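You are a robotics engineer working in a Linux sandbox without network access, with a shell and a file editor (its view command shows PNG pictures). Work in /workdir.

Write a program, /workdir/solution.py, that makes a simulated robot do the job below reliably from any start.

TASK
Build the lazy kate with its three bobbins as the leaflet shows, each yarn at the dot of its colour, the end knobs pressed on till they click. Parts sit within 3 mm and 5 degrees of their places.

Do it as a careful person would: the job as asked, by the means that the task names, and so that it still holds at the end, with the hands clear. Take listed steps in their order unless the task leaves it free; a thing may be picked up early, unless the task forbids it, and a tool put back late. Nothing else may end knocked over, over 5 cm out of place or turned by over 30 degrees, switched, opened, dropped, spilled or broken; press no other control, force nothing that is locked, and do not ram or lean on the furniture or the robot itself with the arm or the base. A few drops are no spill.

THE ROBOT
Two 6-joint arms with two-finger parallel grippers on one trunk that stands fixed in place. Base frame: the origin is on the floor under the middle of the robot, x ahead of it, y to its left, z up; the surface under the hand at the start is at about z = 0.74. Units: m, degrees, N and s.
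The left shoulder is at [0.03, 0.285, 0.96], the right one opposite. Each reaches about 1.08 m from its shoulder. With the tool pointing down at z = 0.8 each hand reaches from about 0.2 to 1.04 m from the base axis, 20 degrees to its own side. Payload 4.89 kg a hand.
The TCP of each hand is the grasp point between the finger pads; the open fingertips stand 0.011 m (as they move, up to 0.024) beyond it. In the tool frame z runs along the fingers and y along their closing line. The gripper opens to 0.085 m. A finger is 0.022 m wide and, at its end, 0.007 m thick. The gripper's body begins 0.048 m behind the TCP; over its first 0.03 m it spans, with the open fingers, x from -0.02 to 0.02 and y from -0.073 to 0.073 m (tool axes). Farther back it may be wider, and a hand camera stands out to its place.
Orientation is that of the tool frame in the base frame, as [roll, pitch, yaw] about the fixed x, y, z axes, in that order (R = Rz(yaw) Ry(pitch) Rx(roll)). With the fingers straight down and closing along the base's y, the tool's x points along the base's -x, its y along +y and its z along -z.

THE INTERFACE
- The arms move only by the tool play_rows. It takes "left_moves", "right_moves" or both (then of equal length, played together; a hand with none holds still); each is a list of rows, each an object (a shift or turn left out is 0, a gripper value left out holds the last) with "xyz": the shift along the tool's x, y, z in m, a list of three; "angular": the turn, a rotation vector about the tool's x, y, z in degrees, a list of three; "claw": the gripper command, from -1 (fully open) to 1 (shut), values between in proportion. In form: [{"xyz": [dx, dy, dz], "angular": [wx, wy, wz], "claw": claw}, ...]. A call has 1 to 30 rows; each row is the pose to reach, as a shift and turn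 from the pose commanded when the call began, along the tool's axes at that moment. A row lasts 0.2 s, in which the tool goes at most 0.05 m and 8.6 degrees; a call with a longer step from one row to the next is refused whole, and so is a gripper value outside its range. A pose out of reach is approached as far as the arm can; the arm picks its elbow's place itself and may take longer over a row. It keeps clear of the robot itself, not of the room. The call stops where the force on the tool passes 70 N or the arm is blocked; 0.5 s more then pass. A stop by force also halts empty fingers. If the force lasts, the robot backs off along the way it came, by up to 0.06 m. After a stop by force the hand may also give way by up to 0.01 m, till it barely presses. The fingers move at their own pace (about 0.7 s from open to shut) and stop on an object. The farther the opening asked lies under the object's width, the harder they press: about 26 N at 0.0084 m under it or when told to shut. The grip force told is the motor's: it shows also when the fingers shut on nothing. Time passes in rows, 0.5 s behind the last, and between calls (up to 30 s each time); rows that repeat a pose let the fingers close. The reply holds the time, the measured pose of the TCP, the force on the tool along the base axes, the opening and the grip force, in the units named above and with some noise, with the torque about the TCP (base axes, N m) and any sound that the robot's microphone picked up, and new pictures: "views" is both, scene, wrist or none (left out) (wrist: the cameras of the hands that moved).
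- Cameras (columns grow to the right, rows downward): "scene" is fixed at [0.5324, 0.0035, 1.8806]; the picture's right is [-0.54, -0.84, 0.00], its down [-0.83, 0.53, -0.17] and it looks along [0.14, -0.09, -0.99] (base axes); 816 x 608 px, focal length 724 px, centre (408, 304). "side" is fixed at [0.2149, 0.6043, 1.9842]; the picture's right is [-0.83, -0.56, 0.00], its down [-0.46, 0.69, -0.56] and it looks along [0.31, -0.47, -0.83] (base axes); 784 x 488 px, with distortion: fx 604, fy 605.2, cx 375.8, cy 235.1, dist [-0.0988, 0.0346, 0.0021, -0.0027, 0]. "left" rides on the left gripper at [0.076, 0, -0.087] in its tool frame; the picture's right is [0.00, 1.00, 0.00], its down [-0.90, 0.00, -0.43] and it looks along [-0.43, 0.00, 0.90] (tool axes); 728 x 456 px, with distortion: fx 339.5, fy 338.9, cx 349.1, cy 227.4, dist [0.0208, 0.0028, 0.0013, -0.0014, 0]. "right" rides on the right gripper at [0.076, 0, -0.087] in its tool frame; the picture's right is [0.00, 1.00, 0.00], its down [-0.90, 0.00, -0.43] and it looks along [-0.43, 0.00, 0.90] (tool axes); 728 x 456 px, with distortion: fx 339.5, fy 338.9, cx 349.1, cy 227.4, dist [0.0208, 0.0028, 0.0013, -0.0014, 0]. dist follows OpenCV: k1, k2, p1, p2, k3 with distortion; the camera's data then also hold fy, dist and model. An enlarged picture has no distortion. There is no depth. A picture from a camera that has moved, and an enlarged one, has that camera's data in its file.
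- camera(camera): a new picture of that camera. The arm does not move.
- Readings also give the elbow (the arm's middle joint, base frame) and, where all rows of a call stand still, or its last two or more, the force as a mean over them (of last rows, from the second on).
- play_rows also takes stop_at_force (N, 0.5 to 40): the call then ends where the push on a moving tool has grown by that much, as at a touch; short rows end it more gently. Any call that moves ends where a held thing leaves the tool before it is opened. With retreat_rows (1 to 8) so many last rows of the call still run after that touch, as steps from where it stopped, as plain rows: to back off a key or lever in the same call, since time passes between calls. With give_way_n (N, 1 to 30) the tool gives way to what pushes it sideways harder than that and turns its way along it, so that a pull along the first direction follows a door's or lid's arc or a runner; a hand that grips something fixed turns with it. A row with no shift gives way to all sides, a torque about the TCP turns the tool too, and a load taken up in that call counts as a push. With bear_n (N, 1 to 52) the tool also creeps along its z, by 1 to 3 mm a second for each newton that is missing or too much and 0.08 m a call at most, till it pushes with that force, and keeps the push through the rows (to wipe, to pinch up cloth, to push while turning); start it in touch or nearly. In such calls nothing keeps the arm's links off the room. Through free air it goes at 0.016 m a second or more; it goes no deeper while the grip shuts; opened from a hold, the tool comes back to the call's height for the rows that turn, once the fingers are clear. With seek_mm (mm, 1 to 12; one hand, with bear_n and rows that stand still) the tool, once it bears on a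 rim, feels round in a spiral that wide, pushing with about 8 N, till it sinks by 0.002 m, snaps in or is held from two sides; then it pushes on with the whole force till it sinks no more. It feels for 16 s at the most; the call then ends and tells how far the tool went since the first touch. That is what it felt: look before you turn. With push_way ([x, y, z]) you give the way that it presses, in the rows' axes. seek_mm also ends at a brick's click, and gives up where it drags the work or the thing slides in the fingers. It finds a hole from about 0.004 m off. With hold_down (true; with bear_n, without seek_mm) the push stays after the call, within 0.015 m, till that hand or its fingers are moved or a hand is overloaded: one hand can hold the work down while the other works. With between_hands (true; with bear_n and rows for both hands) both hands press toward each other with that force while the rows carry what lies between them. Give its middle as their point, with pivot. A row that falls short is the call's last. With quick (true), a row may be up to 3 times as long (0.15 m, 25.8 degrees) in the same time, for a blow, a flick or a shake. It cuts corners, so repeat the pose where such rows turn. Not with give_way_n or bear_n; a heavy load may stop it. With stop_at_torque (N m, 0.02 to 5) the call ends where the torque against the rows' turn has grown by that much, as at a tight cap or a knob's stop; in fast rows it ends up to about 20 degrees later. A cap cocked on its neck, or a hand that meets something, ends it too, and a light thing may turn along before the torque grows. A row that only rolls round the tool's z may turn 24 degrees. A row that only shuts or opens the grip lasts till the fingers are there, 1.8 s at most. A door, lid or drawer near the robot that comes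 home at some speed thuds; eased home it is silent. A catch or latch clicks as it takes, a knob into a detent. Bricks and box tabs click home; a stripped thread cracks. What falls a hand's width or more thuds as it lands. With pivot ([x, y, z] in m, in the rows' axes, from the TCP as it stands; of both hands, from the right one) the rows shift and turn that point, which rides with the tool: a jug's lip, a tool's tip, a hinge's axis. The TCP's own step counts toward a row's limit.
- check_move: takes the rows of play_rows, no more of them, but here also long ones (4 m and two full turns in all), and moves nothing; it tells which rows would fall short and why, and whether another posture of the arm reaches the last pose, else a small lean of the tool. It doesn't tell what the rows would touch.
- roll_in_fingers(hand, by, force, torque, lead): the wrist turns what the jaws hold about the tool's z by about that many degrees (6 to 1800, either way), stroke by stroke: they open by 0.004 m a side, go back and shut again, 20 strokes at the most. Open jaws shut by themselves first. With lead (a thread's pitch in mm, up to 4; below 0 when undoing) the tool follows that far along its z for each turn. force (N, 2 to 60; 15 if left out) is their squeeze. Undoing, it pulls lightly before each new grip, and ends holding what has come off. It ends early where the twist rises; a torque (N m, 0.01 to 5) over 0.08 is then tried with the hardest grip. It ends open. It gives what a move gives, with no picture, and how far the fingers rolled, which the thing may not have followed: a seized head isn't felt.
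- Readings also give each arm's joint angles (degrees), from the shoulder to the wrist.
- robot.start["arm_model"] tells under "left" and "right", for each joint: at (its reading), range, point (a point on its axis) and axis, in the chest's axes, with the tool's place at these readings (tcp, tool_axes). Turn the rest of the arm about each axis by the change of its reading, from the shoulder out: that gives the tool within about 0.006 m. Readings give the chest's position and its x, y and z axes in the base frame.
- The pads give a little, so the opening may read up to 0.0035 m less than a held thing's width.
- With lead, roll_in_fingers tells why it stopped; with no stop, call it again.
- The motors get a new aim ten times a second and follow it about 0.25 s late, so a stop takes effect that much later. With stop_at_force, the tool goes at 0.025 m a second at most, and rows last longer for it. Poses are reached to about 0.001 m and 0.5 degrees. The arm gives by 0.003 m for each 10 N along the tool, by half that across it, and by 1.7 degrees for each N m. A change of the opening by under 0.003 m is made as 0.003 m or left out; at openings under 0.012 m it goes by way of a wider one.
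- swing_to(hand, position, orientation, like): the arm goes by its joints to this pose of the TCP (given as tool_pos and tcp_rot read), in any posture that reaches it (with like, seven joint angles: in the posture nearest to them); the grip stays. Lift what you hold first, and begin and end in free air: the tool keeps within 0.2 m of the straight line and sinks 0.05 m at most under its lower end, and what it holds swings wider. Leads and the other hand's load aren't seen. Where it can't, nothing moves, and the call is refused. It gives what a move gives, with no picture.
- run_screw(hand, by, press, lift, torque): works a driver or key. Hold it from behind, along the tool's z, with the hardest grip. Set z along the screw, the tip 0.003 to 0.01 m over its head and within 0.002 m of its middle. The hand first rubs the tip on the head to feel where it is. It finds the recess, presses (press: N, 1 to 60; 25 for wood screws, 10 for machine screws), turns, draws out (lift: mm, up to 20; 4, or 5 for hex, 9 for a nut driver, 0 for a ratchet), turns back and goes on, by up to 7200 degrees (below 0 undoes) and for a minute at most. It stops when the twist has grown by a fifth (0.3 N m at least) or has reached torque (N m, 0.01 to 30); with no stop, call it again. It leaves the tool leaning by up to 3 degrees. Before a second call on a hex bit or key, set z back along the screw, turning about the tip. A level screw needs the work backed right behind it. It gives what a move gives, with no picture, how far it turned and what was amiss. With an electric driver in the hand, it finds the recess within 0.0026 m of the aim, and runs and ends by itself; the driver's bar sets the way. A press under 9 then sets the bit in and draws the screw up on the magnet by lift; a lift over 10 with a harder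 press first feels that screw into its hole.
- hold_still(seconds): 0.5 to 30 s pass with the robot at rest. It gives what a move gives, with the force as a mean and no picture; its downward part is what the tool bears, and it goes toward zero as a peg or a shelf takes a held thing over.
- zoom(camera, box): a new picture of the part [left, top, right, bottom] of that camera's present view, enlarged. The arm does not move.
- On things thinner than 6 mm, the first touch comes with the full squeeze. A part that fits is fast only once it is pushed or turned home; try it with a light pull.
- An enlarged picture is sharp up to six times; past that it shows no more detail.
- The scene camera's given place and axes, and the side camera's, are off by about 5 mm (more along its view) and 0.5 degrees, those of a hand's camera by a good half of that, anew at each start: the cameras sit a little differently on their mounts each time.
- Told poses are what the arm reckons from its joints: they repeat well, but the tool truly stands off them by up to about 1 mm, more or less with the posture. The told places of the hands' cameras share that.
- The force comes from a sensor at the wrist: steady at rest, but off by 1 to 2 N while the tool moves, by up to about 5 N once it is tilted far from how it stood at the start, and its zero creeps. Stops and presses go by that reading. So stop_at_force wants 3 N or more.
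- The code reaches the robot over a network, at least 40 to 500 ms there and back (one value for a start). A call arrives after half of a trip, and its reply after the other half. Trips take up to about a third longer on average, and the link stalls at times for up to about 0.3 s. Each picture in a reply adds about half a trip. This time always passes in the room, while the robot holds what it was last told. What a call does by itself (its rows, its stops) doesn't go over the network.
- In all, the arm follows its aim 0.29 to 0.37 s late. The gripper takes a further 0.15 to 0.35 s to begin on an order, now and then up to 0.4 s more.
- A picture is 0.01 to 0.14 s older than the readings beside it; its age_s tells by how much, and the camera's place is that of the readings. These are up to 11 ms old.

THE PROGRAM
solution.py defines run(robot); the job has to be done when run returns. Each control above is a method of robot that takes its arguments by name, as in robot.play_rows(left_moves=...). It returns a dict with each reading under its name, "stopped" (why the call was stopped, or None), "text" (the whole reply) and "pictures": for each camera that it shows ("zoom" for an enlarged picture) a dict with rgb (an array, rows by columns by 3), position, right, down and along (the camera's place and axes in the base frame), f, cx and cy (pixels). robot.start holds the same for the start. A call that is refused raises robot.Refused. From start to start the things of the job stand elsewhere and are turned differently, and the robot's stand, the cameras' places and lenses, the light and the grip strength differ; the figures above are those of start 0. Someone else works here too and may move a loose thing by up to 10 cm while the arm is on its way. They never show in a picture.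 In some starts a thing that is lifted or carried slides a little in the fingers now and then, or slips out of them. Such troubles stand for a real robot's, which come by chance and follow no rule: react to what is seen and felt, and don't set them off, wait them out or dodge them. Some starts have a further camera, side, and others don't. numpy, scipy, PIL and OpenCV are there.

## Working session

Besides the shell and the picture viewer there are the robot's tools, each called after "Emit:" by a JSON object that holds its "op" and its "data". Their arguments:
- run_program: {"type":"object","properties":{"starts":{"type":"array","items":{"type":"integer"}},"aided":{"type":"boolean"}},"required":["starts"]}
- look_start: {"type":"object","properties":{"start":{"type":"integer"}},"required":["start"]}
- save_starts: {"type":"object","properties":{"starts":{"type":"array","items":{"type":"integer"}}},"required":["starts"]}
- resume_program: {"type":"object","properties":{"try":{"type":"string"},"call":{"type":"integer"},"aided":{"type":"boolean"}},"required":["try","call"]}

Start 0 reads:
time: 0.0
left_tool_pos: [0.5318, 0.1775, 1.0871]
left_tcp_rot: [-180.0, 0.0, -179.9]
left_force: [0.0, 0.0, 0.0]
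left_wrist_torque: [0.0, 0.0, 0.0]
left_width: 0.0852
left_gripper_force: 0.1
left_joint angles: [12.6, 3.4, 0.0, 94.7, 98.1, 90.0, 12.6]
left_elbow: [0.0829, 0.4079, 1.3842]
right_tool_pos: [0.6701, -0.3447, 1.0159]
right_tcp_rot: [180.0, 0.0, -179.9]
right_force: [0.0, 0.0, 0.0]
right_wrist_torque: [0.0, 0.0, 0.0]
right_width: 0.0852
right_gripper_force: 0.2
right_joint angles: [-5.6, 16.8, 0.0, 89.2, 106.1, 90.0, -5.6]
right_elbow: [0.1831, -0.425, 1.367]
chest position: [0.0001, 0.0001, 0.96]
chest axes: [[1.0, 0.0004, 0.0], [-0.0004, 1.0, 0.0], [0.0, 0.0, 1.0]]
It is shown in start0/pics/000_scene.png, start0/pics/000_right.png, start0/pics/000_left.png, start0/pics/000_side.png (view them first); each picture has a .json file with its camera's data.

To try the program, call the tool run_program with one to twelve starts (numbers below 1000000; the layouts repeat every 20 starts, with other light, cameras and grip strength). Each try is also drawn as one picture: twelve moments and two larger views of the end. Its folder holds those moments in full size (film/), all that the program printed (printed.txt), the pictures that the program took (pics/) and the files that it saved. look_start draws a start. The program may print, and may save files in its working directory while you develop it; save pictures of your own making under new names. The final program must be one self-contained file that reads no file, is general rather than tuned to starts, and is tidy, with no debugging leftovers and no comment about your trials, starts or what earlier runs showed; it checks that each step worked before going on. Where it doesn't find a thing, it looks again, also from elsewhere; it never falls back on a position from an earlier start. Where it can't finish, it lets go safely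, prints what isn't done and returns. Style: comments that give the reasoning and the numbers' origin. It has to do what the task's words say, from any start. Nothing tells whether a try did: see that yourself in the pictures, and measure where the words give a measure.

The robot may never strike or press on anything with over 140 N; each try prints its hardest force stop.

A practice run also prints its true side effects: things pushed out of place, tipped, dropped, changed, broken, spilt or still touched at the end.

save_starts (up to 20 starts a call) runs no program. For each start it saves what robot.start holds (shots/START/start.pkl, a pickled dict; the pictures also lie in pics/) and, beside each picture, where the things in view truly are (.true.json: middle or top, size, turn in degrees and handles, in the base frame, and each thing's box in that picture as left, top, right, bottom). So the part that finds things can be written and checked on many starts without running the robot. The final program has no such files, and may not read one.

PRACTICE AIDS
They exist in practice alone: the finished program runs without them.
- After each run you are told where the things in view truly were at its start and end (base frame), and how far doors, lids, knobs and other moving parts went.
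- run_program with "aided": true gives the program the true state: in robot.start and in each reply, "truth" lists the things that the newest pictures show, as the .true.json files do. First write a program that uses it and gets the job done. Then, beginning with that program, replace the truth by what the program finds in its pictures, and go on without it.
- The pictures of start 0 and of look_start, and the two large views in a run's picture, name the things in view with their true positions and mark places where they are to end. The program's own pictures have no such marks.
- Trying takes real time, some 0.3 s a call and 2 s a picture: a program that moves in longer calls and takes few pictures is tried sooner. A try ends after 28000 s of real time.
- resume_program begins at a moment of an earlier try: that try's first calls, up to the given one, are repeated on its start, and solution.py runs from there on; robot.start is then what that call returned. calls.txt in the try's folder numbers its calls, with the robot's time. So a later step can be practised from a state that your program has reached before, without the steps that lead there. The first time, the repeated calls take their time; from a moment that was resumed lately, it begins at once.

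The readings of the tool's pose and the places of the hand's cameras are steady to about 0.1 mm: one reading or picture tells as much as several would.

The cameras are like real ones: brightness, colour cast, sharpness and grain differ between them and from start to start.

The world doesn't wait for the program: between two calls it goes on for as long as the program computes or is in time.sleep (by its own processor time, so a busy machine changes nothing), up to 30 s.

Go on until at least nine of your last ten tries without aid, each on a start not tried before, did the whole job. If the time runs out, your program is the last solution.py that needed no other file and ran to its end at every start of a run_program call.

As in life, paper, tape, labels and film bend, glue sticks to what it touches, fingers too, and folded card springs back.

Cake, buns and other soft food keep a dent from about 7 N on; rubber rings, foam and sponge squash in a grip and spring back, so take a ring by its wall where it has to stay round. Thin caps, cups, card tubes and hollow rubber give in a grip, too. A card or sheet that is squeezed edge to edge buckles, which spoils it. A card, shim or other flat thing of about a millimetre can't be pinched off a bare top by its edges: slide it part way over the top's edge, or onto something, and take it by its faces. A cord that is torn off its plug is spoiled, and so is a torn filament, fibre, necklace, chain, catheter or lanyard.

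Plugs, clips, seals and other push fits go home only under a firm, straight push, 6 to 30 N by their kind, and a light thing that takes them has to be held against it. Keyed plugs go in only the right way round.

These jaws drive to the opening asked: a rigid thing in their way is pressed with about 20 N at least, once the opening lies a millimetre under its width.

```bash
cd /workdir; ls -laR . | head -60; cat start0/pics/*.json
```

```text
.:
total 16
drwxr-xr-x  4 agent agent 4096 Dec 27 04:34 .
drwxr-xr-x 22 root  root  4096 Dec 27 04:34 ..
drwxr-xr-x  2 agent agent 4096 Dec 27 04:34 pics
drwxr-xr-x  3 agent agent 4096 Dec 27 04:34 start0

./pics:
total 8
drwxr-xr-x 2 agent agent 4096 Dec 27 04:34 .
drwxr-xr-x 4 agent agent 4096 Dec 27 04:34 ..

./start0:
total 12
drwxr-xr-x 3 agent agent 4096 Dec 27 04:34 .
drwxr-xr-x 4 agent agent 4096 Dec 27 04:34 ..
drwxr-xr-x 2 agent agent 4096 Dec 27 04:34 pics

./start0/pics:
total 2332
drwxr-xr-x 2 agent agent   4096 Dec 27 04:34 .
drwxr-xr-x 3 agent agent   4096 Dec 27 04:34 ..
-rw-r--r-- 1 agent agent    274 Jan  1  1970 000_left.json
-rw-r--r-- 1 agent agent 455453 Jan  1  1970 000_left.png
-rw-r--r-- 1 agent agent    275 Jan  1  1970 000_right.json
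-rw-r--r-- 1 agent agent 475964 Jan  1  1970 000_right.png
-rw-r--r-- 1 agent agent    197 Jan  1  1970 000_scene.json
-rw-r--r-- 1 agent agent 829137 Jan  1  1970 000_scene.png
-rw-r--r-- 1 agent agent    276 Jan  1  1970 000_side.json
-rw-r--r-- 1 agent agent 589868 Jan  1  1970 000_side.png
{"position": [0.4555, 0.1769, 1.173], "right": [-0.0012, 1.0, -0.0011], "down": [0.9028, 0.0015, 0.4301], "along": [0.4301, -0.0005, -0.9028], "f": 339.5, "cx": 349.1, "cy": 227.4, "fy": 338.9, "dist": [0.0208, 0.0028, 0.0013, -0.0014, 0], "model": "radial", "age_s": 0.039}{"position": [0.5946, -0.345, 1.1022], "right": [-0.0015, 1.0, -0.0013], "down": [0.9028, 0.0018, 0.4301], "along": [0.4301, -0.0006, -0.9028], "f": 339.5, "cx": 349.1, "cy": 227.4, "fy": 338.9, "dist": [0.0208, 0.0028, 0.0013, -0.0014, 0], "model": "radial", "age_s": 0.024}{"position": [0.5324, 0.0035, 1.8806], "right": [-0.5397, -0.8418, 0.0], "down": [-0.8293, 0.5317, -0.1718], "along": [0.1447, -0.0927, -0.9851], "f": 723.8, "cx": 408.0, "cy": 304.0, "age_s": 0.1}{"position": [0.2149, 0.6043, 1.9842], "right": [-0.8304, -0.5571, 0.0], "down": [-0.4609, 0.687, -0.5618], "along": [0.313, -0.4665, -0.8273], "f": 604.0, "cx": 375.8, "cy": 235.1, "fy": 605.2, "dist": [-0.0988, 0.0346, 0.0021, -0.0027, 0], "model": "radial", "age_s": 0.077}
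```

View /workdir/start0/pics/000_scene.png

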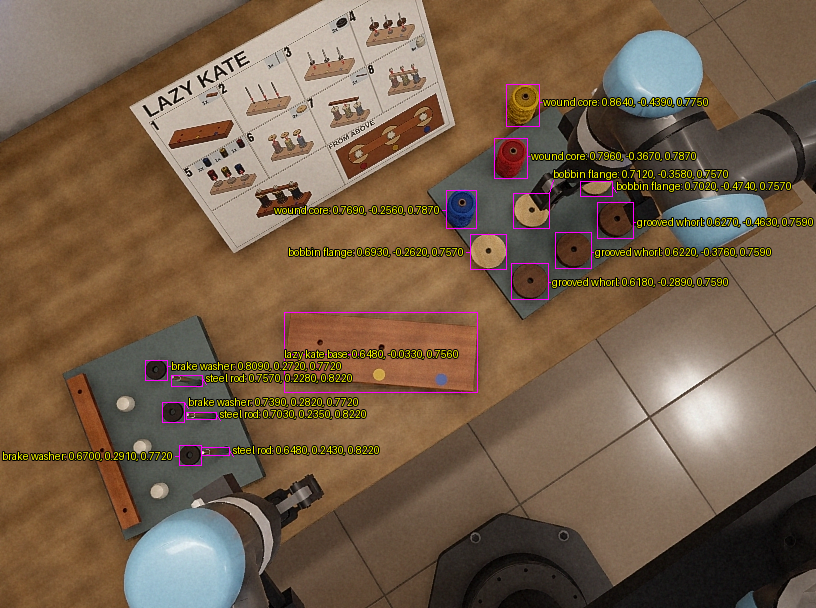

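View /workdir/start0/pics/000_right.png

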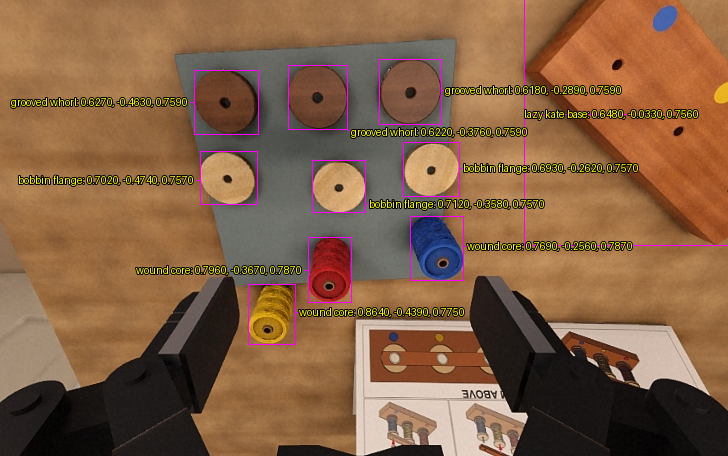

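View /workdir/start0/pics/000_left.png

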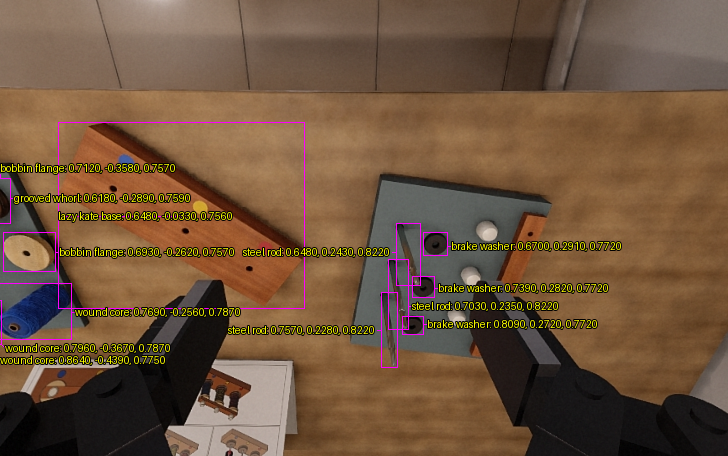

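View /workdir/start0/pics/000_side.png

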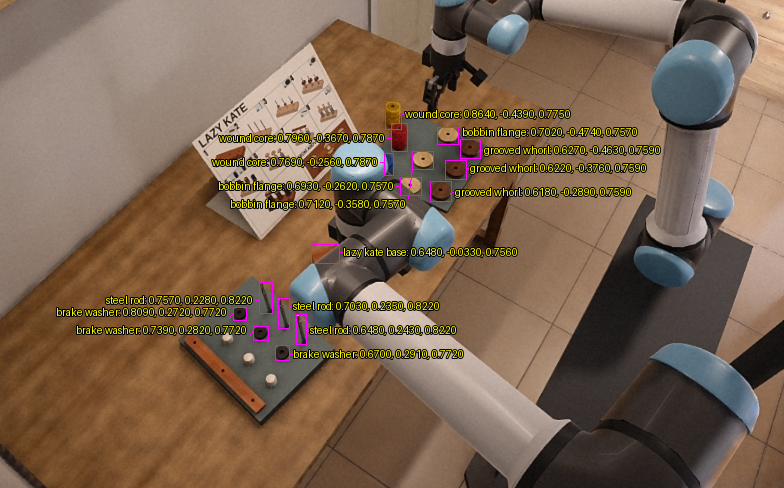

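Emit:
{"op": "save_starts", "data": {"starts": [0,1,2,3,4,5,6,7,8,9,10,11,12,13,14,15,16,17,18,19]}}

```text
shots/0: start.pkl, pics/000_scene.true.json, pics/000_right.true.json, pics/000_left.true.json, pics/000_side.true.json
shots/1: start.pkl, pics/000_scene.true.json, pics/000_right.true.json, pics/000_left.true.json, pics/000_side.true.json
shots/2: start.pkl, pics/000_scene.true.json, pics/000_right.true.json, pics/000_left.true.json, pics/000_side.true.json
shots/3: start.pkl, pics/000_scene.true.json, pics/000_right.true.json, pics/000_left.true.json, pics/000_side.true.json
shots/4: start.pkl, pics/000_scene.true.json, pics/000_right.true.json, pics/000_left.true.json, pics/000_side.true.json
shots/5: start.pkl, pics/000_scene.true.json, pics/000_right.true.json, pics/000_left.true.json, pics/000_side.true.json
shots/6: start.pkl, pics/000_scene.true.json, pics/000_right.true.json, pics/000_left.true.json, pics/000_side.true.json
shots/7: start.pkl, pics/000_scene.true.json, pics/000_right.true.json, pics/000_left.true.json, pics/000_side.true.json
shots/8: start.pkl, pics/000_scene.true.json, pics/000_right.true.json, pics/000_left.true.json, pics/000_side.true.json
shots/9: start.pkl, pics/000_scene.true.json, pics/000_right.true.json, pics/000_left.true.json, pics/000_side.true.json
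shots/10: start.pkl, pics/000_scene.true.json, pics/000_right.true.json, pics/000_left.true.json, pics/000_side.true.json
shots/11: start.pkl, pics/000_scene.true.json, pics/000_right.true.json, pics/000_left.true.json, pics/000_side.true.json
shots/12: start.pkl, pics/000_scene.true.json, pics/000_right.true.json, pics/000_left.true.json, pics/000_side.true.json
shots/13: start.pkl, pics/000_scene.true.json, pics/000_right.true.json, pics/000_left.true.json, pics/000_side.true.json
shots/14: start.pkl, pics/000_scene.true.json, pics/000_right.true.json, pics/000_left.true.json, pics/000_side.true.json
shots/15: start.pkl, pics/000_scene.true.json, pics/000_right.true.json, pics/000_left.true.json, pics/000_side.true.json
shots/16: start.pkl, pics/000_scene.true.json, pics/000_right.true.json, pics/000_left.true.json, pics/000_side.true.json
shots/17: start.pkl, pics/000_scene.true.json, pics/000_right.true.json, pics/000_left.true.json, pics/000_side.true.json
shots/18: start.pkl, pics/000_scene.true.json, pics/000_right.true.json, pics/000_left.true.json, pics/000_side.true.json
shots/19: start.pkl, pics/000_scene.true.json, pics/000_right.true.json, pics/000_left.true.json, pics/000_side.true.json
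```

```bash
cd /workdir; cat > solution.py <<'E'
def run(robot):
    print({k:v for k,v in robot.start.items() if k not in('pictures',)})
    for box in ([120,0,470,260],[130,60,290,180],[240,0,440,130],[170,130,330,250],[290,50,460,190],[270,290,490,410],[50,300,280,550],[420,70,650,330]):
        r=robot.zoom(camera='scene',box=box)
        print(r['text'])
E
nproc; free -g; python -c "import cv2,scipy,numpy;print(cv2.__version__,scipy.__version__,numpy.__version__)"; pip list 2>/dev/null
```

```text
2
               total        used        free      shared  buff/cache   available
Mem:               3           0           3           0           0           3
Swap:              0           0           0
4.12.0 1.16.1 2.3.5
```

Emit:
{"op": "run_program", "data": {"starts": [0], "aided": true}}

```text
start 0: the program ran to its end; ended at 5 s after 8 calls; force stops 0; side effects: none; picture: runs/002_start0/film.png
truly, at the start (base frame, m): lazy kate base middle [0.648, -0.033, 0.756], turned -127.0 degrees; steel rod middle [0.648, 0.243, 0.822], turned -98.0 degrees; brake washer middle [0.67, 0.291, 0.772], turned -98.0 degrees; grooved whorl middle [0.618, -0.289, 0.759], turned -87.0 degrees; wound core middle [0.796, -0.367, 0.787], turned -87.0 degrees; bobbin flange middle [0.693, -0.262, 0.757], turned -12.0 degrees; steel rod middle [0.703, 0.235, 0.822], turned -98.0 degrees; brake washer middle [0.739, 0.282, 0.772], turned -98.0 degrees; grooved whorl middle [0.622, -0.376, 0.759], turned -87.0 degrees; wound core middle [0.864, -0.439, 0.775], turned 108.0 degrees; bobbin flange middle [0.712, -0.358, 0.757], turned 138.0 degrees; steel rod middle [0.757, 0.228, 0.822], turned -98.0 degrees; brake washer middle [0.809, 0.272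, 0.772], turned -98.0 degrees; grooved whorl middle [0.627, -0.463, 0.759], turned -87.0 degrees; wound core middle [0.769, -0.256, 0.787], turned -138.0 degrees; bobbin flange middle [0.702, -0.474, 0.757], turned -77.0 degrees
truly, at the end (base frame, m): lazy kate base middle [0.648, -0.033, 0.756], turned -127.0 degrees; steel rod middle [0.648, 0.243, 0.822], turned -98.0 degrees; brake washer middle [0.67, 0.291, 0.772], turned -98.0 degrees; grooved whorl middle [0.618, -0.289, 0.759], turned -87.0 degrees; wound core middle [0.796, -0.367, 0.787], turned -87.0 degrees; bobbin flange middle [0.693, -0.262, 0.757], turned -12.0 degrees; steel rod middle [0.703, 0.235, 0.822], turned -98.0 degrees; brake washer middle [0.739, 0.282, 0.772], turned -98.0 degrees; grooved whorl middle [0.622, -0.376, 0.759], turned -87.0 degrees; wound core middle [0.864, -0.439, 0.775], turned 108.0 degrees; bobbin flange middle [0.712, -0.358, 0.757], turned 138.0 degrees; steel rod middle [0.757, 0.228, 0.822], turned -98.0 degrees; brake washer middle [0.809, 0.272, 0.772], turned -98.0 degrees; grooved whorl middle [0.627, -0.463, 0.759], turned -87.0 degrees; wound core middle [0.769, -0.256, 0.787], turned -138.0 degrees; bobbin flange middle [0.702, -0.474, 0.757], turned -77.0 degrees
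e': [0.757, 0.228, 0.822], 'size': [0.008, 0.008, 0.152], 'yaw': -98.0, 'tilt': 0, 'foot_top_z': [0.746, 0.897]}, {'name': 'brake washer', 'centre': [0.809, 0.272, 0.772], 'size': [0.03, 0.03, 0.009], 'yaw': -98.0, 'tilt': 0, 'foot_top_z': [0.768, 0.777]}, {'name': 'grooved whorl', 'centre': [0.627, -0.463, 0.759], 'size': [0.056, 0.056, 0.014], 'yaw': -87.0, 'tilt': 0, 'foot_top_z': [0.752, 0.766]}, {'name': 'wound core', 'centre': [0.769, -0.256, 0.787], 'size': [0.042, 0.042, 0.07], 'yaw': -138.0, 'tilt': 0, 'foot_top_z': [0.752, 0.822]}, {'name': 'bobbin flange', 'centre': [0.702, -0.474, 0.757], 'size': [0.056, 0.056, 0.01], 'yaw': -77.0, 'tilt': 0, 'foot_top_z': [0.752, 0.762]}], 'arm_model': {'left': {'at': [12.6, 3.41, 0.0, 94.66, 98.08, 90.0, 12.63], 'range': [[-170.0, 170.0], [-95.0, 112.0], [0.0, 0.0], [2.0, 164.0], [-66.0, 273.0], [-170.0, 170.0], [-175.0, 175.0]], 'point': [[0.06, 0.42, 0.0], [0.0299, 0.2853, 0.0], [0.0299, 0.2853, 0.0], [0.0831, 0.4077, 0.4242], [0.4619, 0.323, 0.3692], [0.4342, 0.1991, 0.3692], [0.5318, 0.1773, 0.2693]], 'axis': [[0.0, 0.0, -1.0], [0.2181, 0.9759, 0.0], [0.0, 0.0, 0.0], [0.2181, 0.9759, 0.0], [-0.2181, -0.9759, 0.0], [0.9759, -0.2181, 0.0002], [-0.0003, 0.0, 1.0]], 'slides': [False, False, False, False, False, False, False], 'tcp': [0.5319, 0.1773, 0.1272], 'tool_axes': [[-1.0, -0.0007, -0.0003], [-0.0007, 1.0, 0.0], [0.0003, 0.0, -1.0]]}, 'right': {'at': [-5.58, 16.85, 0.0, 89.24, 106.08, 90.02, -5.65], 'range': [[-170.0, 170.0], [-95.0, 112.0], [0.0, 0.0], [2.0, 164.0], [-66.0, 273.0], [-170.0, 170.0], [-175.0, 175.0]], 'point': [[0.06, -0.42, 0.0], [0.0734, -0.2827, 0.0], [0.0734, -0.2827, 0.0], [0.1833, -0.425, 0.4068], [0.5581, -0.4616, 0.2981], [0.5705, -0.3352, 0.2981], [0.67, -0.345, 0.1981]], 'axis': [[0.0, 0.0, 1.0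], [0.0972, 0.9953, 0.0], [0.0, 0.0, 0.0], [0.0972, 0.9953, 0.0], [-0.0972, -0.9953, 0.0], [-0.9953, 0.0972, 0.0002], [-0.0002, -0.0003, -1.0]], 'slides': [False, False, False, False, False, False, False], 'tcp': [0.67, -0.345, 0.056], 'tool_axes': [[-1.0, -0.0012, 0.0002], [-0.0012, 1.0, -0.0003], [-0.0002, -0.0003, -1.0]]}}}
2.33 times; it has an f, cx and cy of its own
5.07 times; it has an f, cx and cy of its own
4.08 times; it has an f, cx and cy of its own
5.07 times; it has an f, cx and cy of its own
4.34 times; it has an f, cx and cy of its own
3.71 times; it has an f, cx and cy of its own
2.43 times; it has an f, cx and cy of its own
2.34 times; it has an f, cx and cy of its own
```

```bash
cd /workdir; ls -R runs; cat runs/002_start0/printed.txt | head -c 3000; echo; cat shots/0/pics/000_scene.true.json; cat runs/002_start0/calls.txt
```

```text
runs:
002_start0

runs/002_start0:
calls.txt
film
film.png
pics
printed.txt
solution.py

runs/002_start0/film:
00_0s.png
01_0s.png
02_0s.png
03_0s.png
04_0s.png
05_0s.png
06_5s.png
07_5s.png
08_5s.png
09_5s.png
10_5s.png
11_5s.png

runs/002_start0/pics:
000_left.json
000_left.png
000_right.json
000_right.png
000_scene.json
000_scene.png
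000_side.json
000_side.png
001_zoom.json
001_zoom.png
002_zoom.json
002_zoom.png
003_zoom.json
003_zoom.png
004_zoom.json
004_zoom.png
005_zoom.json
005_zoom.png
006_zoom.json
006_zoom.png
007_zoom.json
007_zoom.png
008_zoom.json
008_zoom.png
{'stopped': None, 'text': 'time: 0.0\nleft_tool_pos: [0.5318, 0.1775, 1.0871]\nleft_tcp_rot: [-180.0, 0.0, -179.9]\nleft_force: [0.0, 0.0, 0.0]\nleft_wrist_torque: [0.0, 0.0, 0.0]\nleft_width: 0.0852\nleft_gripper_force: 0.1\nleft_joint angles: [12.6, 3.4, 0.0, 94.7, 98.1, 90.0, 12.6]\nleft_elbow: [0.0829, 0.4079, 1.3842]\nright_tool_pos: [0.6701, -0.3447, 1.0159]\nright_tcp_rot: [180.0, 0.0, -179.9]\nright_force: [0.0, 0.0, 0.0]\nright_wrist_torque: [0.0, 0.0, 0.0]\nright_width: 0.0852\nright_gripper_force: 0.2\nright_joint angles: [-5.6, 16.8, 0.0, 89.2, 106.1, 90.0, -5.6]\nright_elbow: [0.1831, -0.425, 1.367]\nchest position: [0.0001, 0.0001, 0.96]\nchest axes: [[1.0, 0.0004, 0.0], [-0.0004, 1.0, 0.0], [0.0, 0.0, 1.0]]', 'time': 0.0, 'left_tool_pos': [0.5318, 0.1775, 1.0871], 'left_tcp_rot': [-180.0, 0.0, -179.9], 'left_force': [0.0, 0.0, 0.0], 'left_wrist_torque': [0.0, 0.0, 0.0], 'left_width': 0.0852, 'left_gripper_force': 0.1, 'left_joint angles': [12.6, 3.4, 0.0, 94.7, 98.1, 90.0, 12.6], 'left_elbow': [0.0829, 0.4079, 1.3842], 'right_tool_pos': [0.6701, -0.3447, 1.0159], 'right_tcp_rot': [180.0, 0.0, -179.9], 'right_force': [0.0, 0.0, 0.0], 'right_wrist_torque': [0.0, 0.0, 0.0], 'right_width': 0.0852, 'right_gripper_force': 0.2, 'right_joint angles': [-5.6, 16.8, 0.0, 89.2, 106.1, 90.0, -5.6], 'right_elbow': [0.1831, -0.425, 1.367], 'chest position': [0.0001, 0.0001, 0.96], 'chest axes': [[1.0, 0.0004, 0.0], [-0.0004, 1.0, 0.0], [0.0, 0.0, 1.0]], 'truth': [{'name': 'lazy kate base', 'centre': [0.648, -0.033, 0.756], 'size': [0.29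, 0.1, 0.033], 'yaw': -127.0, 'tilt': 0, 'foot_top_z': [0.74, 0.773]}, {'name': 'steel rod', 'centre': [0.648, 0.243, 0.822], 'size': [0.008, 0.008, 0.152], 'yaw': -98.0, 'tilt': 0, 'foot_top_z': [0.746, 0.897]}, {'name': 'brake washer', 'centre': [0.67, 0.291, 0.772], 'size': [0.03, 0.03, 0.009], 'yaw': -98.0, 'tilt': 0, 'foot_top_z': [0.768, 0.777]}, {'name': 'grooved whorl', 'centre': [0.618, -0.289, 0.759], 'size': [0.056, 0.056, 0.014], 'yaw': -87.0, 'tilt': 0, 'foot_top_z': [0.752, 0.766]}, {'name': 'wound core', 'centre': [0.796, -0.367, 0.787], 'size': [0.042, 0.042, 0.07], 'yaw': -87.0, 'tilt': 0, 'foot_top_z': [0.752, 0.822]}, {'name': 'bobbin flange', 'centre': [0.693, -0.262, 0.757], 'size': [0.056, 0.056, 0.01], 'yaw': -12.0, 'tilt': 0, 'foot_top_z': [0.752, 0.762]}, {'name': 'steel rod', 'centre': [0.703, 0.235, 0.822], 'size': [0.008, 0.008, 0.152], 'yaw': -98.0, 'tilt': 0, 'foot_top_z': [0.746, 0.897]}, {'name': 'brake washer', 'centre': [0.739, 0.282, 0.772], 'size': [0.03, 0.03, 0.009], 'yaw': -98.0, 'tilt': 0, 'foot_top_z': [0.768, 0.777]}, {'name': 'grooved whorl', 'centre': [0.622, -0.376, 0.759], 'size': [0.056, 0.056, 0.014], 'yaw': -87.0, 'tilt': 0, 'foot_top_z': [0.752, 0.766]}, {'name': 'wound core', 'centre': [0.864, -0.439, 0.775], 'size': [0.042, 0.042, 0.07], 'yaw': 108.0, 'tilt': 0, 'foot_top_z': [0.74, 0.81]}, {'name': 'bobbin flange', 'centre': [0.712, -0.358, 0.757], 'size': [0.056
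{"time_s": 0.0, "things": [{"name": "lazy kate base", "centre": [0.648, -0.033, 0.756], "size": [0.29, 0.1, 0.033], "yaw": -127.0, "tilt": 0, "foot_top_z": [0.74, 0.773], "box": [284, 312, 477, 392]}, {"name": "steel rod", "centre": [0.648, 0.243, 0.822], "size": [0.008, 0.008, 0.152], "yaw": -98.0, "tilt": 0, "foot_top_z": [0.746, 0.897], "box": [201, 447, 229, 455]}, {"name": "brake washer", "centre": [0.67, 0.291, 0.772], "size": [0.03, 0.03, 0.009], "yaw": -98.0, "tilt": 0, "foot_top_z": [0.768, 0.777], "box": [179, 445, 201, 465]}, {"name": "grooved whorl", "centre": [0.618, -0.289, 0.759], "size": [0.056, 0.056, 0.014], "yaw": -87.0, "tilt": 0, "foot_top_z": [0.752, 0.766], "box": [511, 263, 548, 299]}, {"name": "wound core", "centre": [0.796, -0.367, 0.787], "size": [0.042, 0.042, 0.07], "yaw": -87.0, "tilt": 0, "foot_top_z": [0.752, 0.822], "box": [494, 138, 527, 178]}, {"name": "bobbin flange", "centre": [0.693, -0.262, 0.757], "size": [0.056, 0.056, 0.01], "yaw": -12.0, "tilt": 0, "foot_top_z": [0.752, 0.762], "box": [470, 234, 506, 269]}, {"name": "steel rod", "centre": [0.703, 0.235, 0.822], "size": [0.008, 0.008, 0.152], "yaw": -98.0, "tilt": 0, "foot_top_z": [0.746, 0.897], "box": [186, 412, 216, 419]}, {"name": "brake washer", "centre": [0.739, 0.282, 0.772], "size": [0.03, 0.03, 0.009], "yaw": -98.0, "tilt": 0, "foot_top_z": [0.768, 0.777], "box": [162, 402, 184, 422]}, {"name": "grooved whorl", "centre": [0.622, -0.376, 0.759], "size": [0.056, 0.056, 0.014], "yaw": -87.0, "tilt": 0, "foot_top_z": [0.752, 0.766], "box": [555, 232, 591, 268]}, {"name": "wound core", "centre": [0.864, -0.439, 0.775], "size": [0.042, 0.042, 0.07], "yaw": 108.0, "tilt": 0, "foot_top_z": [0.74, 0.81], "box": [506, 84, 539, 126]}, {"name": "bobbin flange", "centre": [0.712, -0.358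, 0.757], "size": [0.056, 0.056, 0.01], "yaw": 138.0, "tilt": 0, "foot_top_z": [0.752, 0.762], "box": [513, 193, 549, 228]}, {"name": "steel rod", "centre": [0.757, 0.228, 0.822], "size": [0.008, 0.008, 0.152], "yaw": -98.0, "tilt": 0, "foot_top_z": [0.746, 0.897], "box": [171, 375, 202, 386]}, {"name": "brake washer", "centre": [0.809, 0.272, 0.772], "size": [0.03, 0.03, 0.009], "yaw": -98.0, "tilt": 0, "foot_top_z": [0.768, 0.777], "box": [145, 360, 167, 380]}, {"name": "grooved whorl", "centre": [0.627, -0.463, 0.759], "size": [0.056, 0.056, 0.014], "yaw": -87.0, "tilt": 0, "foot_top_z": [0.752, 0.766], "box": [597, 202, 633, 238]}, {"name": "wound core", "centre": [0.769, -0.256, 0.787], "size": [0.042, 0.042, 0.07], "yaw": -138.0, "tilt": 0, "foot_top_z": [0.752, 0.822], "box": [446, 190, 476, 228]}, {"name": "bobbin flange", "centre": [0.702, -0.474, 0.757], "size": [0.056, 0.056, 0.01], "yaw": -77.0, "tilt": 0, "foot_top_z": [0.752, 0.762], "box": [580, 181, 612, 196]}]}1 0.2 s zoom
2 0.8 s zoom
3 1.4 s zoom
4 2.0 s zoom
5 2.6 s zoom
6 3.2 s zoom
7 3.8 s zoom
8 4.4 s zoom
```

View /workdir/runs/002_start0/pics/001_zoom.png

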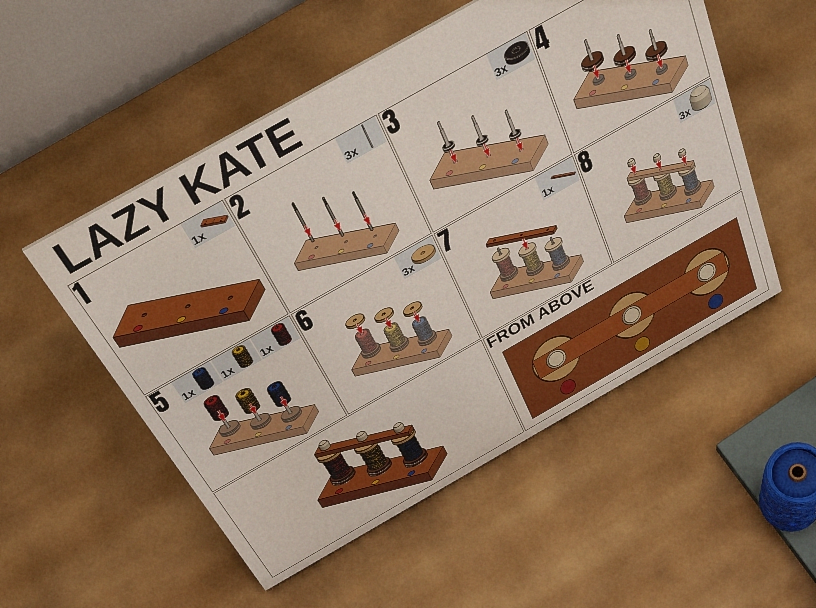

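View /workdir/runs/002_start0/pics/002_zoom.png

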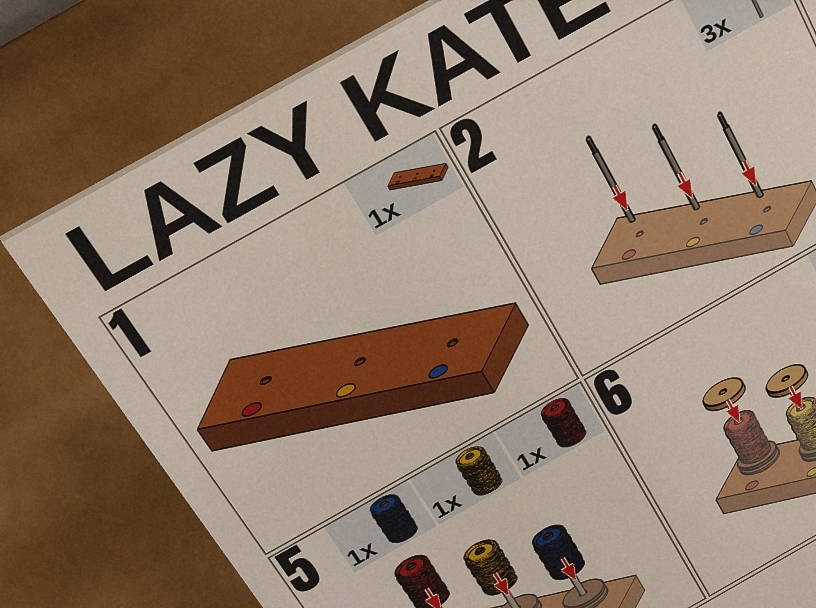

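View /workdir/runs/002_start0/pics/003_zoom.png

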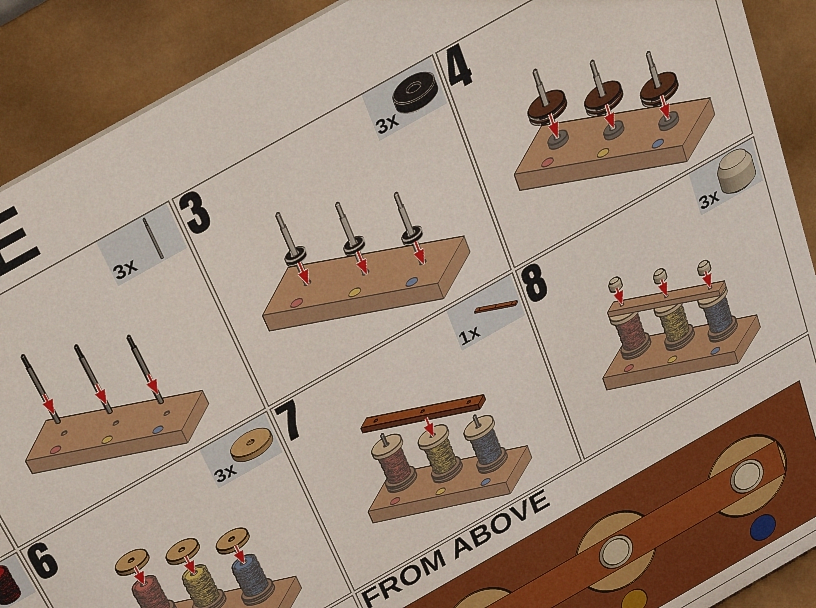

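View /workdir/runs/002_start0/pics/004_zoom.png

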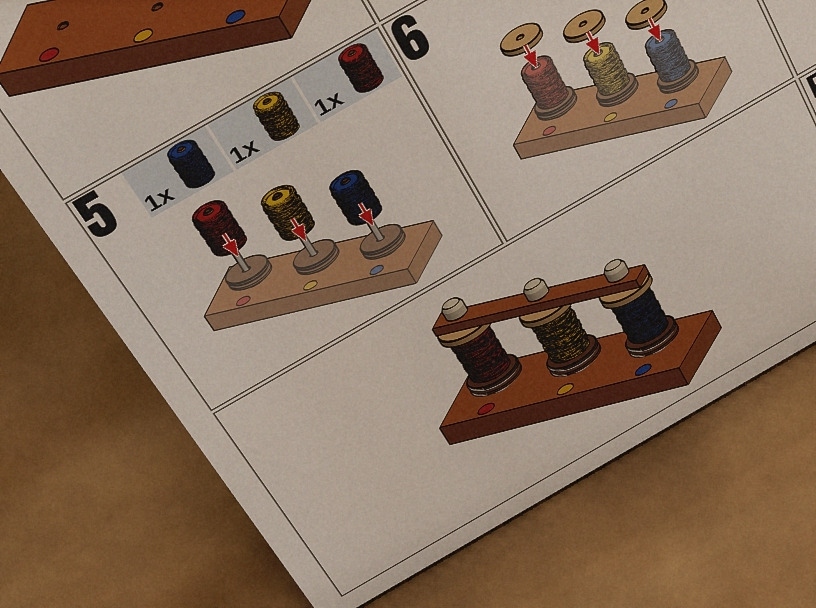

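View /workdir/runs/002_start0/pics/005_zoom.png

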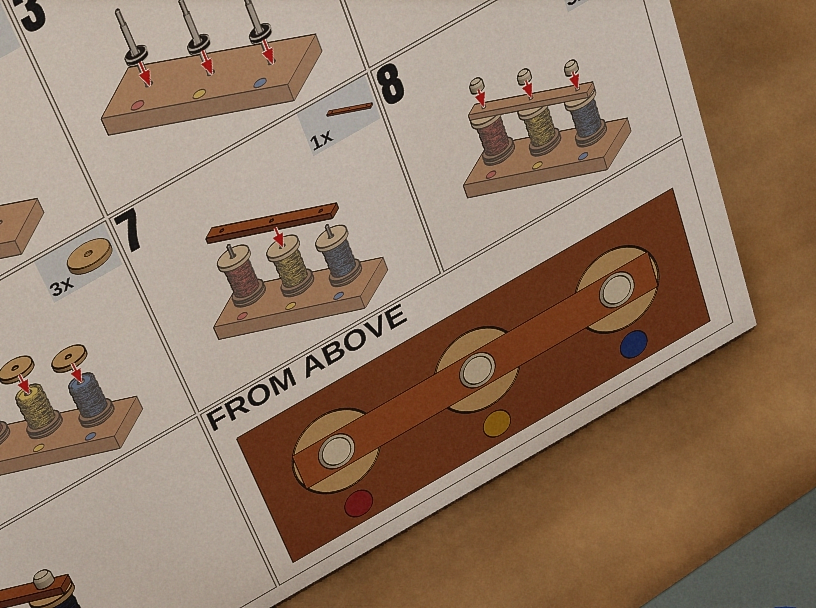

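View /workdir/runs/002_start0/pics/006_zoom.png

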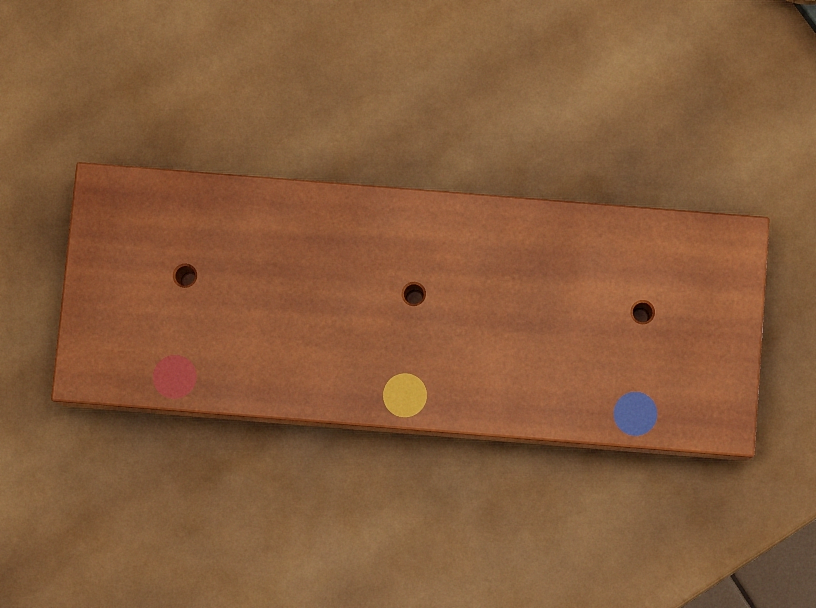

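View /workdir/runs/002_start0/pics/007_zoom.png

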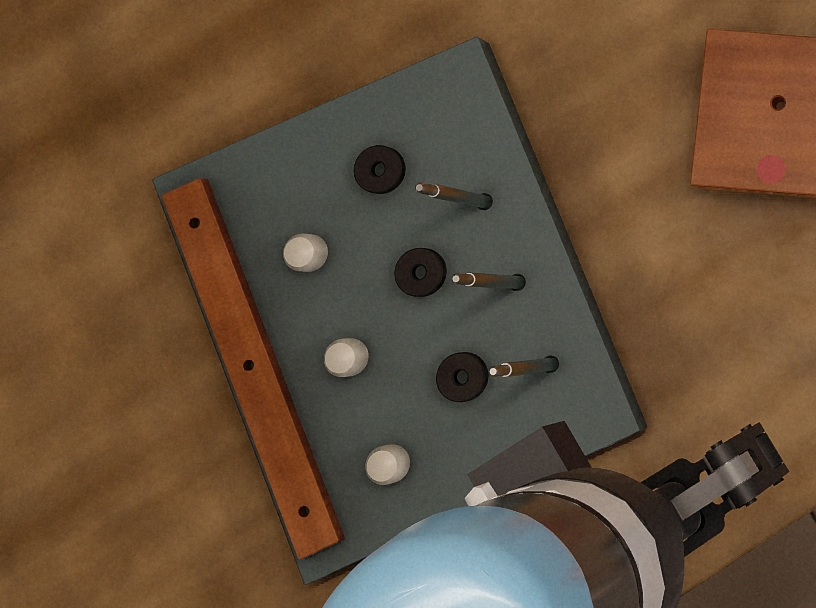

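View /workdir/runs/002_start0/pics/008_zoom.png

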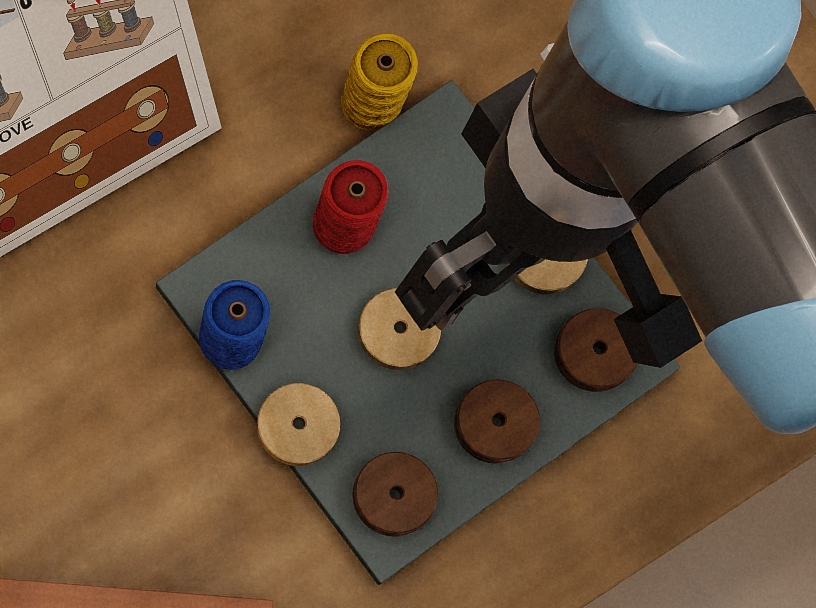

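View /workdir/runs/002_start0/film.png

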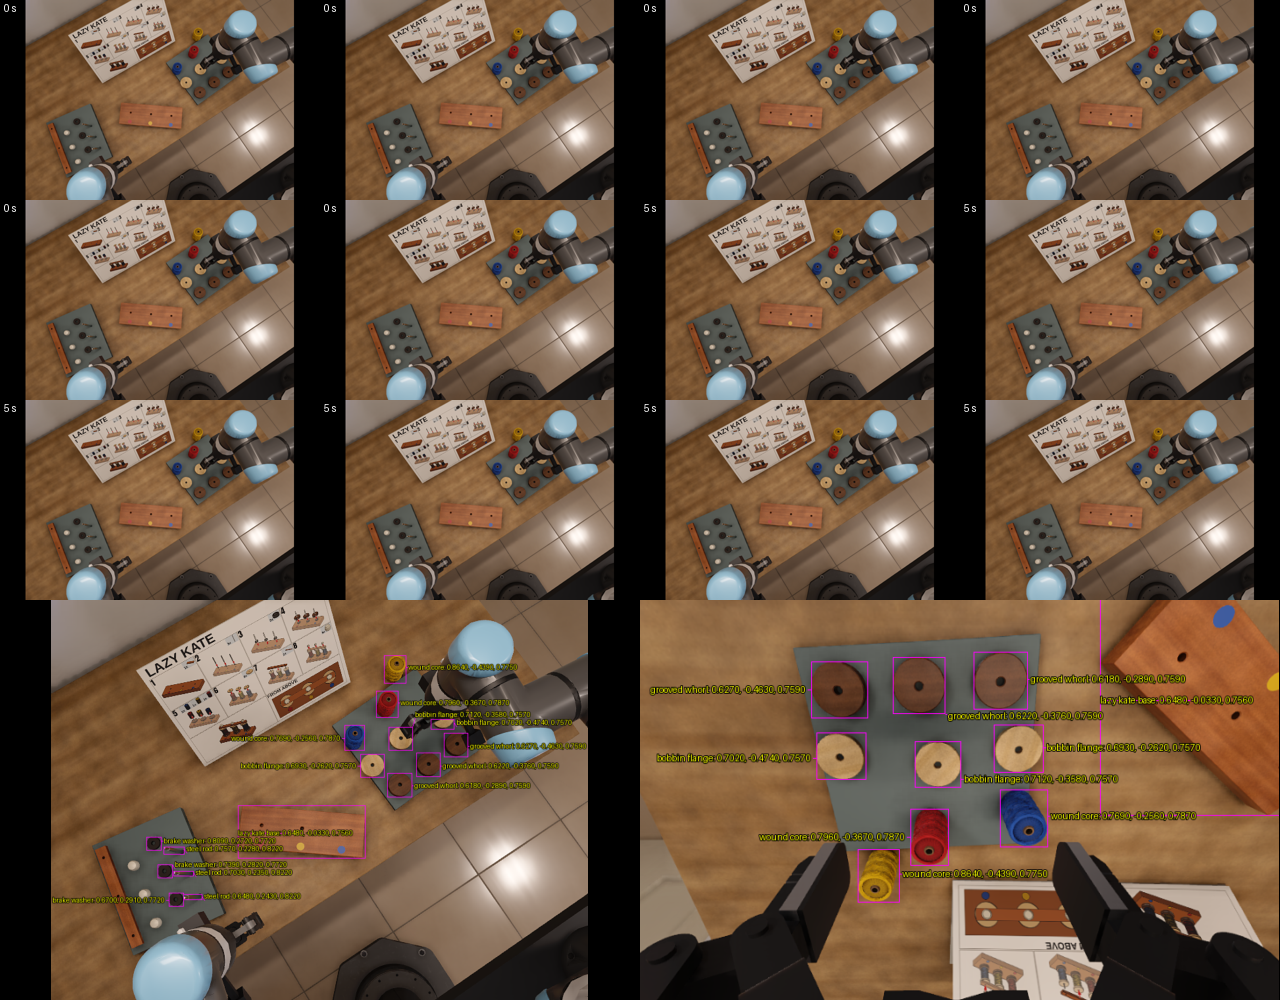

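```bash
cd /workdir; cat > mont.py <<'E'
import sys,cv2,numpy as np
def mont(files,out,cols,scale=1.0,labels=None):
    ims=[cv2.imread(f) if isinstance(f,str) else f for f in files]
    ims=[cv2.resize(i,None,fx=scale,fy=scale,interpolation=cv2.INTER_AREA if scale<1 else cv2.INTER_CUBIC) for i in ims]
    h=max(i.shape[0] for i in ims);w=max(i.shape[1] for i in ims)
    rows=(len(ims)+cols-1)//cols
    M=np.zeros((h*rows,w*cols,3),np.uint8)
    for k,i in enumerate(ims):
        r,c=divmod(k,cols);M[r*h:r*h+i.shape[0],c*w:c*w+i.shape[1]]=i
        l=labels[k] if labels else (files[k][-28:] if isinstance(files[k],str) else str(k))
        cv2.putText(M,str(l),(c*w+4,r*h+14),0,0.45,(0,255,0),1)
    cv2.imwrite(out,M)
if __name__=='__main__':
    mont(sys.argv[4:],sys.argv[1],int(sys.argv[2]),float(sys.argv[3]))
E
mkdir -p v; python - <<'E'
import pickle,json,numpy as np
from mont import mont
ims=[]
for s in range(20):
    d=pickle.load(open(f'shots/{s}/start.pkl','rb'))
    ims.append(d['pictures']['scene']['rgb'][:,:,::-1].copy())
    print(s,list(d['pictures']),d['left_tool_pos'],d['right_tool_pos'],d['chest position'],d['pictures']['scene']['position'],d['pictures']['scene']['f'],d['pictures']['scene']['rgb'].shape,d['pictures']['left']['rgb'].shape,d['pictures']['left']['f'],d['pictures']['right']['f'], d['pictures']['scene'].get('dist'))
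print({k:v for k,v in d['pictures']['left'].items() if k!='rgb'})
for k in range(0,20,6): mont(ims[k:k+6],f'v/m{k}.png',3,0.75,list(range(k,k+6)))
E
```

```text
0 ['scene', 'right', 'left', 'side'] [0.5318, 0.1775, 1.0871] [0.6701, -0.3447, 1.0159] [0.0001, 0.0001, 0.96] [0.5324 0.0035 1.8806] 723.8 (608, 816, 3) (456, 728, 3) 339.5 339.5 None
1 ['scene', 'right', 'left', 'side'] [0.5444, 0.3094, 1.0155] [0.6185, -0.1826, 1.095] [-0.0001, 0.0001, 0.96] [0.8185 0.0345 1.8787] 808.2 (608, 816, 3) (456, 728, 3) 339.5 339.5 None
2 ['scene', 'right', 'left', 'side'] [0.6843, 0.3222, 1.0288] [0.6621, -0.2628, 1.0808] [-0.0001, -0.0, 0.9601] [0.296  0.1036 1.8182] 725.8 (608, 816, 3) (456, 728, 3) 339.5 339.5 None
3 ['scene', 'right', 'left', 'side'] [0.6975, 0.3394, 1.0027] [0.5211, -0.2063, 1.0634] [-0.0001, 0.0002, 0.9601] [ 0.6892 -0.0402  1.8379] 813.6 (608, 816, 3) (456, 728, 3) 339.5 339.5 None
4 ['scene', 'right', 'left', 'side'] [0.5598, 0.2286, 1.0748] [0.6667, -0.1663, 0.999] [-0.0001, 0.0001, 0.9602] [0.6577 0.3155 1.8453] 608.9 (608, 816, 3) (456, 728, 3) 339.5 339.5 None
5 ['scene', 'right', 'left', 'side'] [0.6187, 0.2896, 1.0084] [0.5802, -0.1833, 1.0515] [0.0, 0.0, 0.96] [ 0.5181 -0.2329  1.8062] 670.3 (608, 816, 3) (456, 728, 3) 339.5 339.5 None
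6 ['scene', 'right', 'left', 'side'] [0.6287, 0.2806, 1.0434] [0.5809, -0.294, 1.081] [-0.0001, 0.0001, 0.9598] [ 0.3767 -0.037   1.867 ] 792.9 (608, 816, 3) (456, 728, 3) 339.5 339.5 None
7 ['scene', 'right', 'left', 'side'] [0.5095, 0.2327, 1.0917] [0.6428, -0.3425, 1.0487] [0.0, 0.0001, 0.9597] [ 0.2303 -0.1189  1.7891] 795.0 (608, 816, 3) (456, 728, 3) 339.5 339.5 None
8 ['scene', 'right', 'left', 'side'] [0.642, 0.2629, 1.0944] [0.6319, -0.3179, 1.0968] [0.0001, 0.0001, 0.96] [0.5421 0.1643 1.8289] 660.0 (608, 816, 3) (456, 728, 3) 339.5 339.5 None
9 ['scene', 'right', 'left', 'side'] [0.5423, 0.2686, 1.0646] [0.6366, -0.2746, 1.0256] [-0.0001, -0.0, 0.9601] [ 0.9942 -0.062   1.8301] 748.6 (608, 816, 3) (456, 728, 3) 339.5 339.5 None
10 ['scene', 'right', 'left', 'side'] [0.6235, 0.4418, 0.9974] [0.6467, -0.2197, 1.0826] [0.0, -0.0, 0.96] [0.3624 0.2247 1.8415] 665.3 (608, 816, 3) (456, 728, 3) 339.5 339.5 None
11 ['scene', 'right', 'left', 'side'] [0.6627, 0.2462, 1.0225] [0.6038, -0.3998, 1.0004] [-0.0, 0.0, 0.9599] [ 0.3328 -0.0346  1.8184] 831.6 (608, 816, 3) (456, 728, 3) 339.5 339.5 None
12 ['scene', 'right', 'left', 'side'] [0.6104, 0.247, 1.0093] [0.651, -0.32, 1.0744] [-0.0002, -0.0001, 0.9601] [ 0.2757 -0.0447  1.7918] 708.8 (608, 816, 3) (456, 728, 3) 339.5 339.5 None
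13 ['scene', 'right', 'left', 'side'] [0.547, 0.1229, 1.0573] [0.6152, -0.2731, 1.0759] [-0.0, 0.0001, 0.9599] [0.5531 0.1429 1.8596] 623.1 (608, 816, 3) (456, 728, 3) 339.5 339.5 None
14 ['scene', 'right', 'left', 'side'] [0.6453, 0.379, 1.0733] [0.5219, -0.2041, 0.9962] [-0.0001, 0.0001, 0.96] [ 0.7781 -0.0862  1.9154] 624.1 (608, 816, 3) (456, 728, 3) 339.5 339.5 None
15 ['scene', 'right', 'left', 'side'] [0.6102, 0.2542, 1.096] [0.5649, -0.3445, 1.0118] [-0.0001, -0.0, 0.96] [0.4175 0.0028 1.8466] 808.2 (608, 816, 3) (456, 728, 3) 339.5 339.5 None
16 ['scene', 'right', 'left', 'side'] [0.6748, 0.3082, 1.0248] [0.5768, -0.1968, 1.0019] [-0.0001, 0.0001, 0.9599] [ 0.958  -0.0846  1.8316] 796.5 (608, 816, 3) (456, 728, 3) 339.5 339.5 None
17 ['scene', 'right', 'left', 'side'] [0.5278, 0.1892, 1.0332] [0.6408, -0.2968, 1.0328] [0.0001, 0.0002, 0.9599] [0.5431 0.314  1.8276] 565.5 (608, 816, 3) (456, 728, 3) 339.5 339.5 None
18 ['scene', 'right', 'left', 'side'] [0.5816, 0.2418, 0.9938] [0.6999, -0.3104, 1.0392] [-0.0, 0.0001, 0.9601] [0.731  0.2221 2.2368] 803.3 (608, 816, 3) (456, 728, 3) 339.5 339.5 None
19 ['scene', 'right', 'left', 'side'] [0.5365, 0.1627, 0.9928] [0.6736, -0.4304, 1.0648] [-0.0001, -0.0001, 0.96] [ 0.3231 -0.12    1.8264] 807.4 (608, 816, 3) (456, 728, 3) 339.5 339.5 None
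{'position': array([0.4601, 0.1632, 1.0784]), 'right': array([1.e-04, 1.e+00, 8.e-04]), 'down': array([ 9.022e-01, -4.000e-04,  4.315e-01]), 'along': array([ 4.315e-01,  6.000e-04, -9.022e-01]), 'f': 339.5, 'cx': 349.1, 'cy': 227.4, 'fy': 338.9, 'dist': array([ 0.0208,  0.0028,  0.0013, -0.0014,  0.    ]), 'model': 'radial', 'age_s': 0.126}
```

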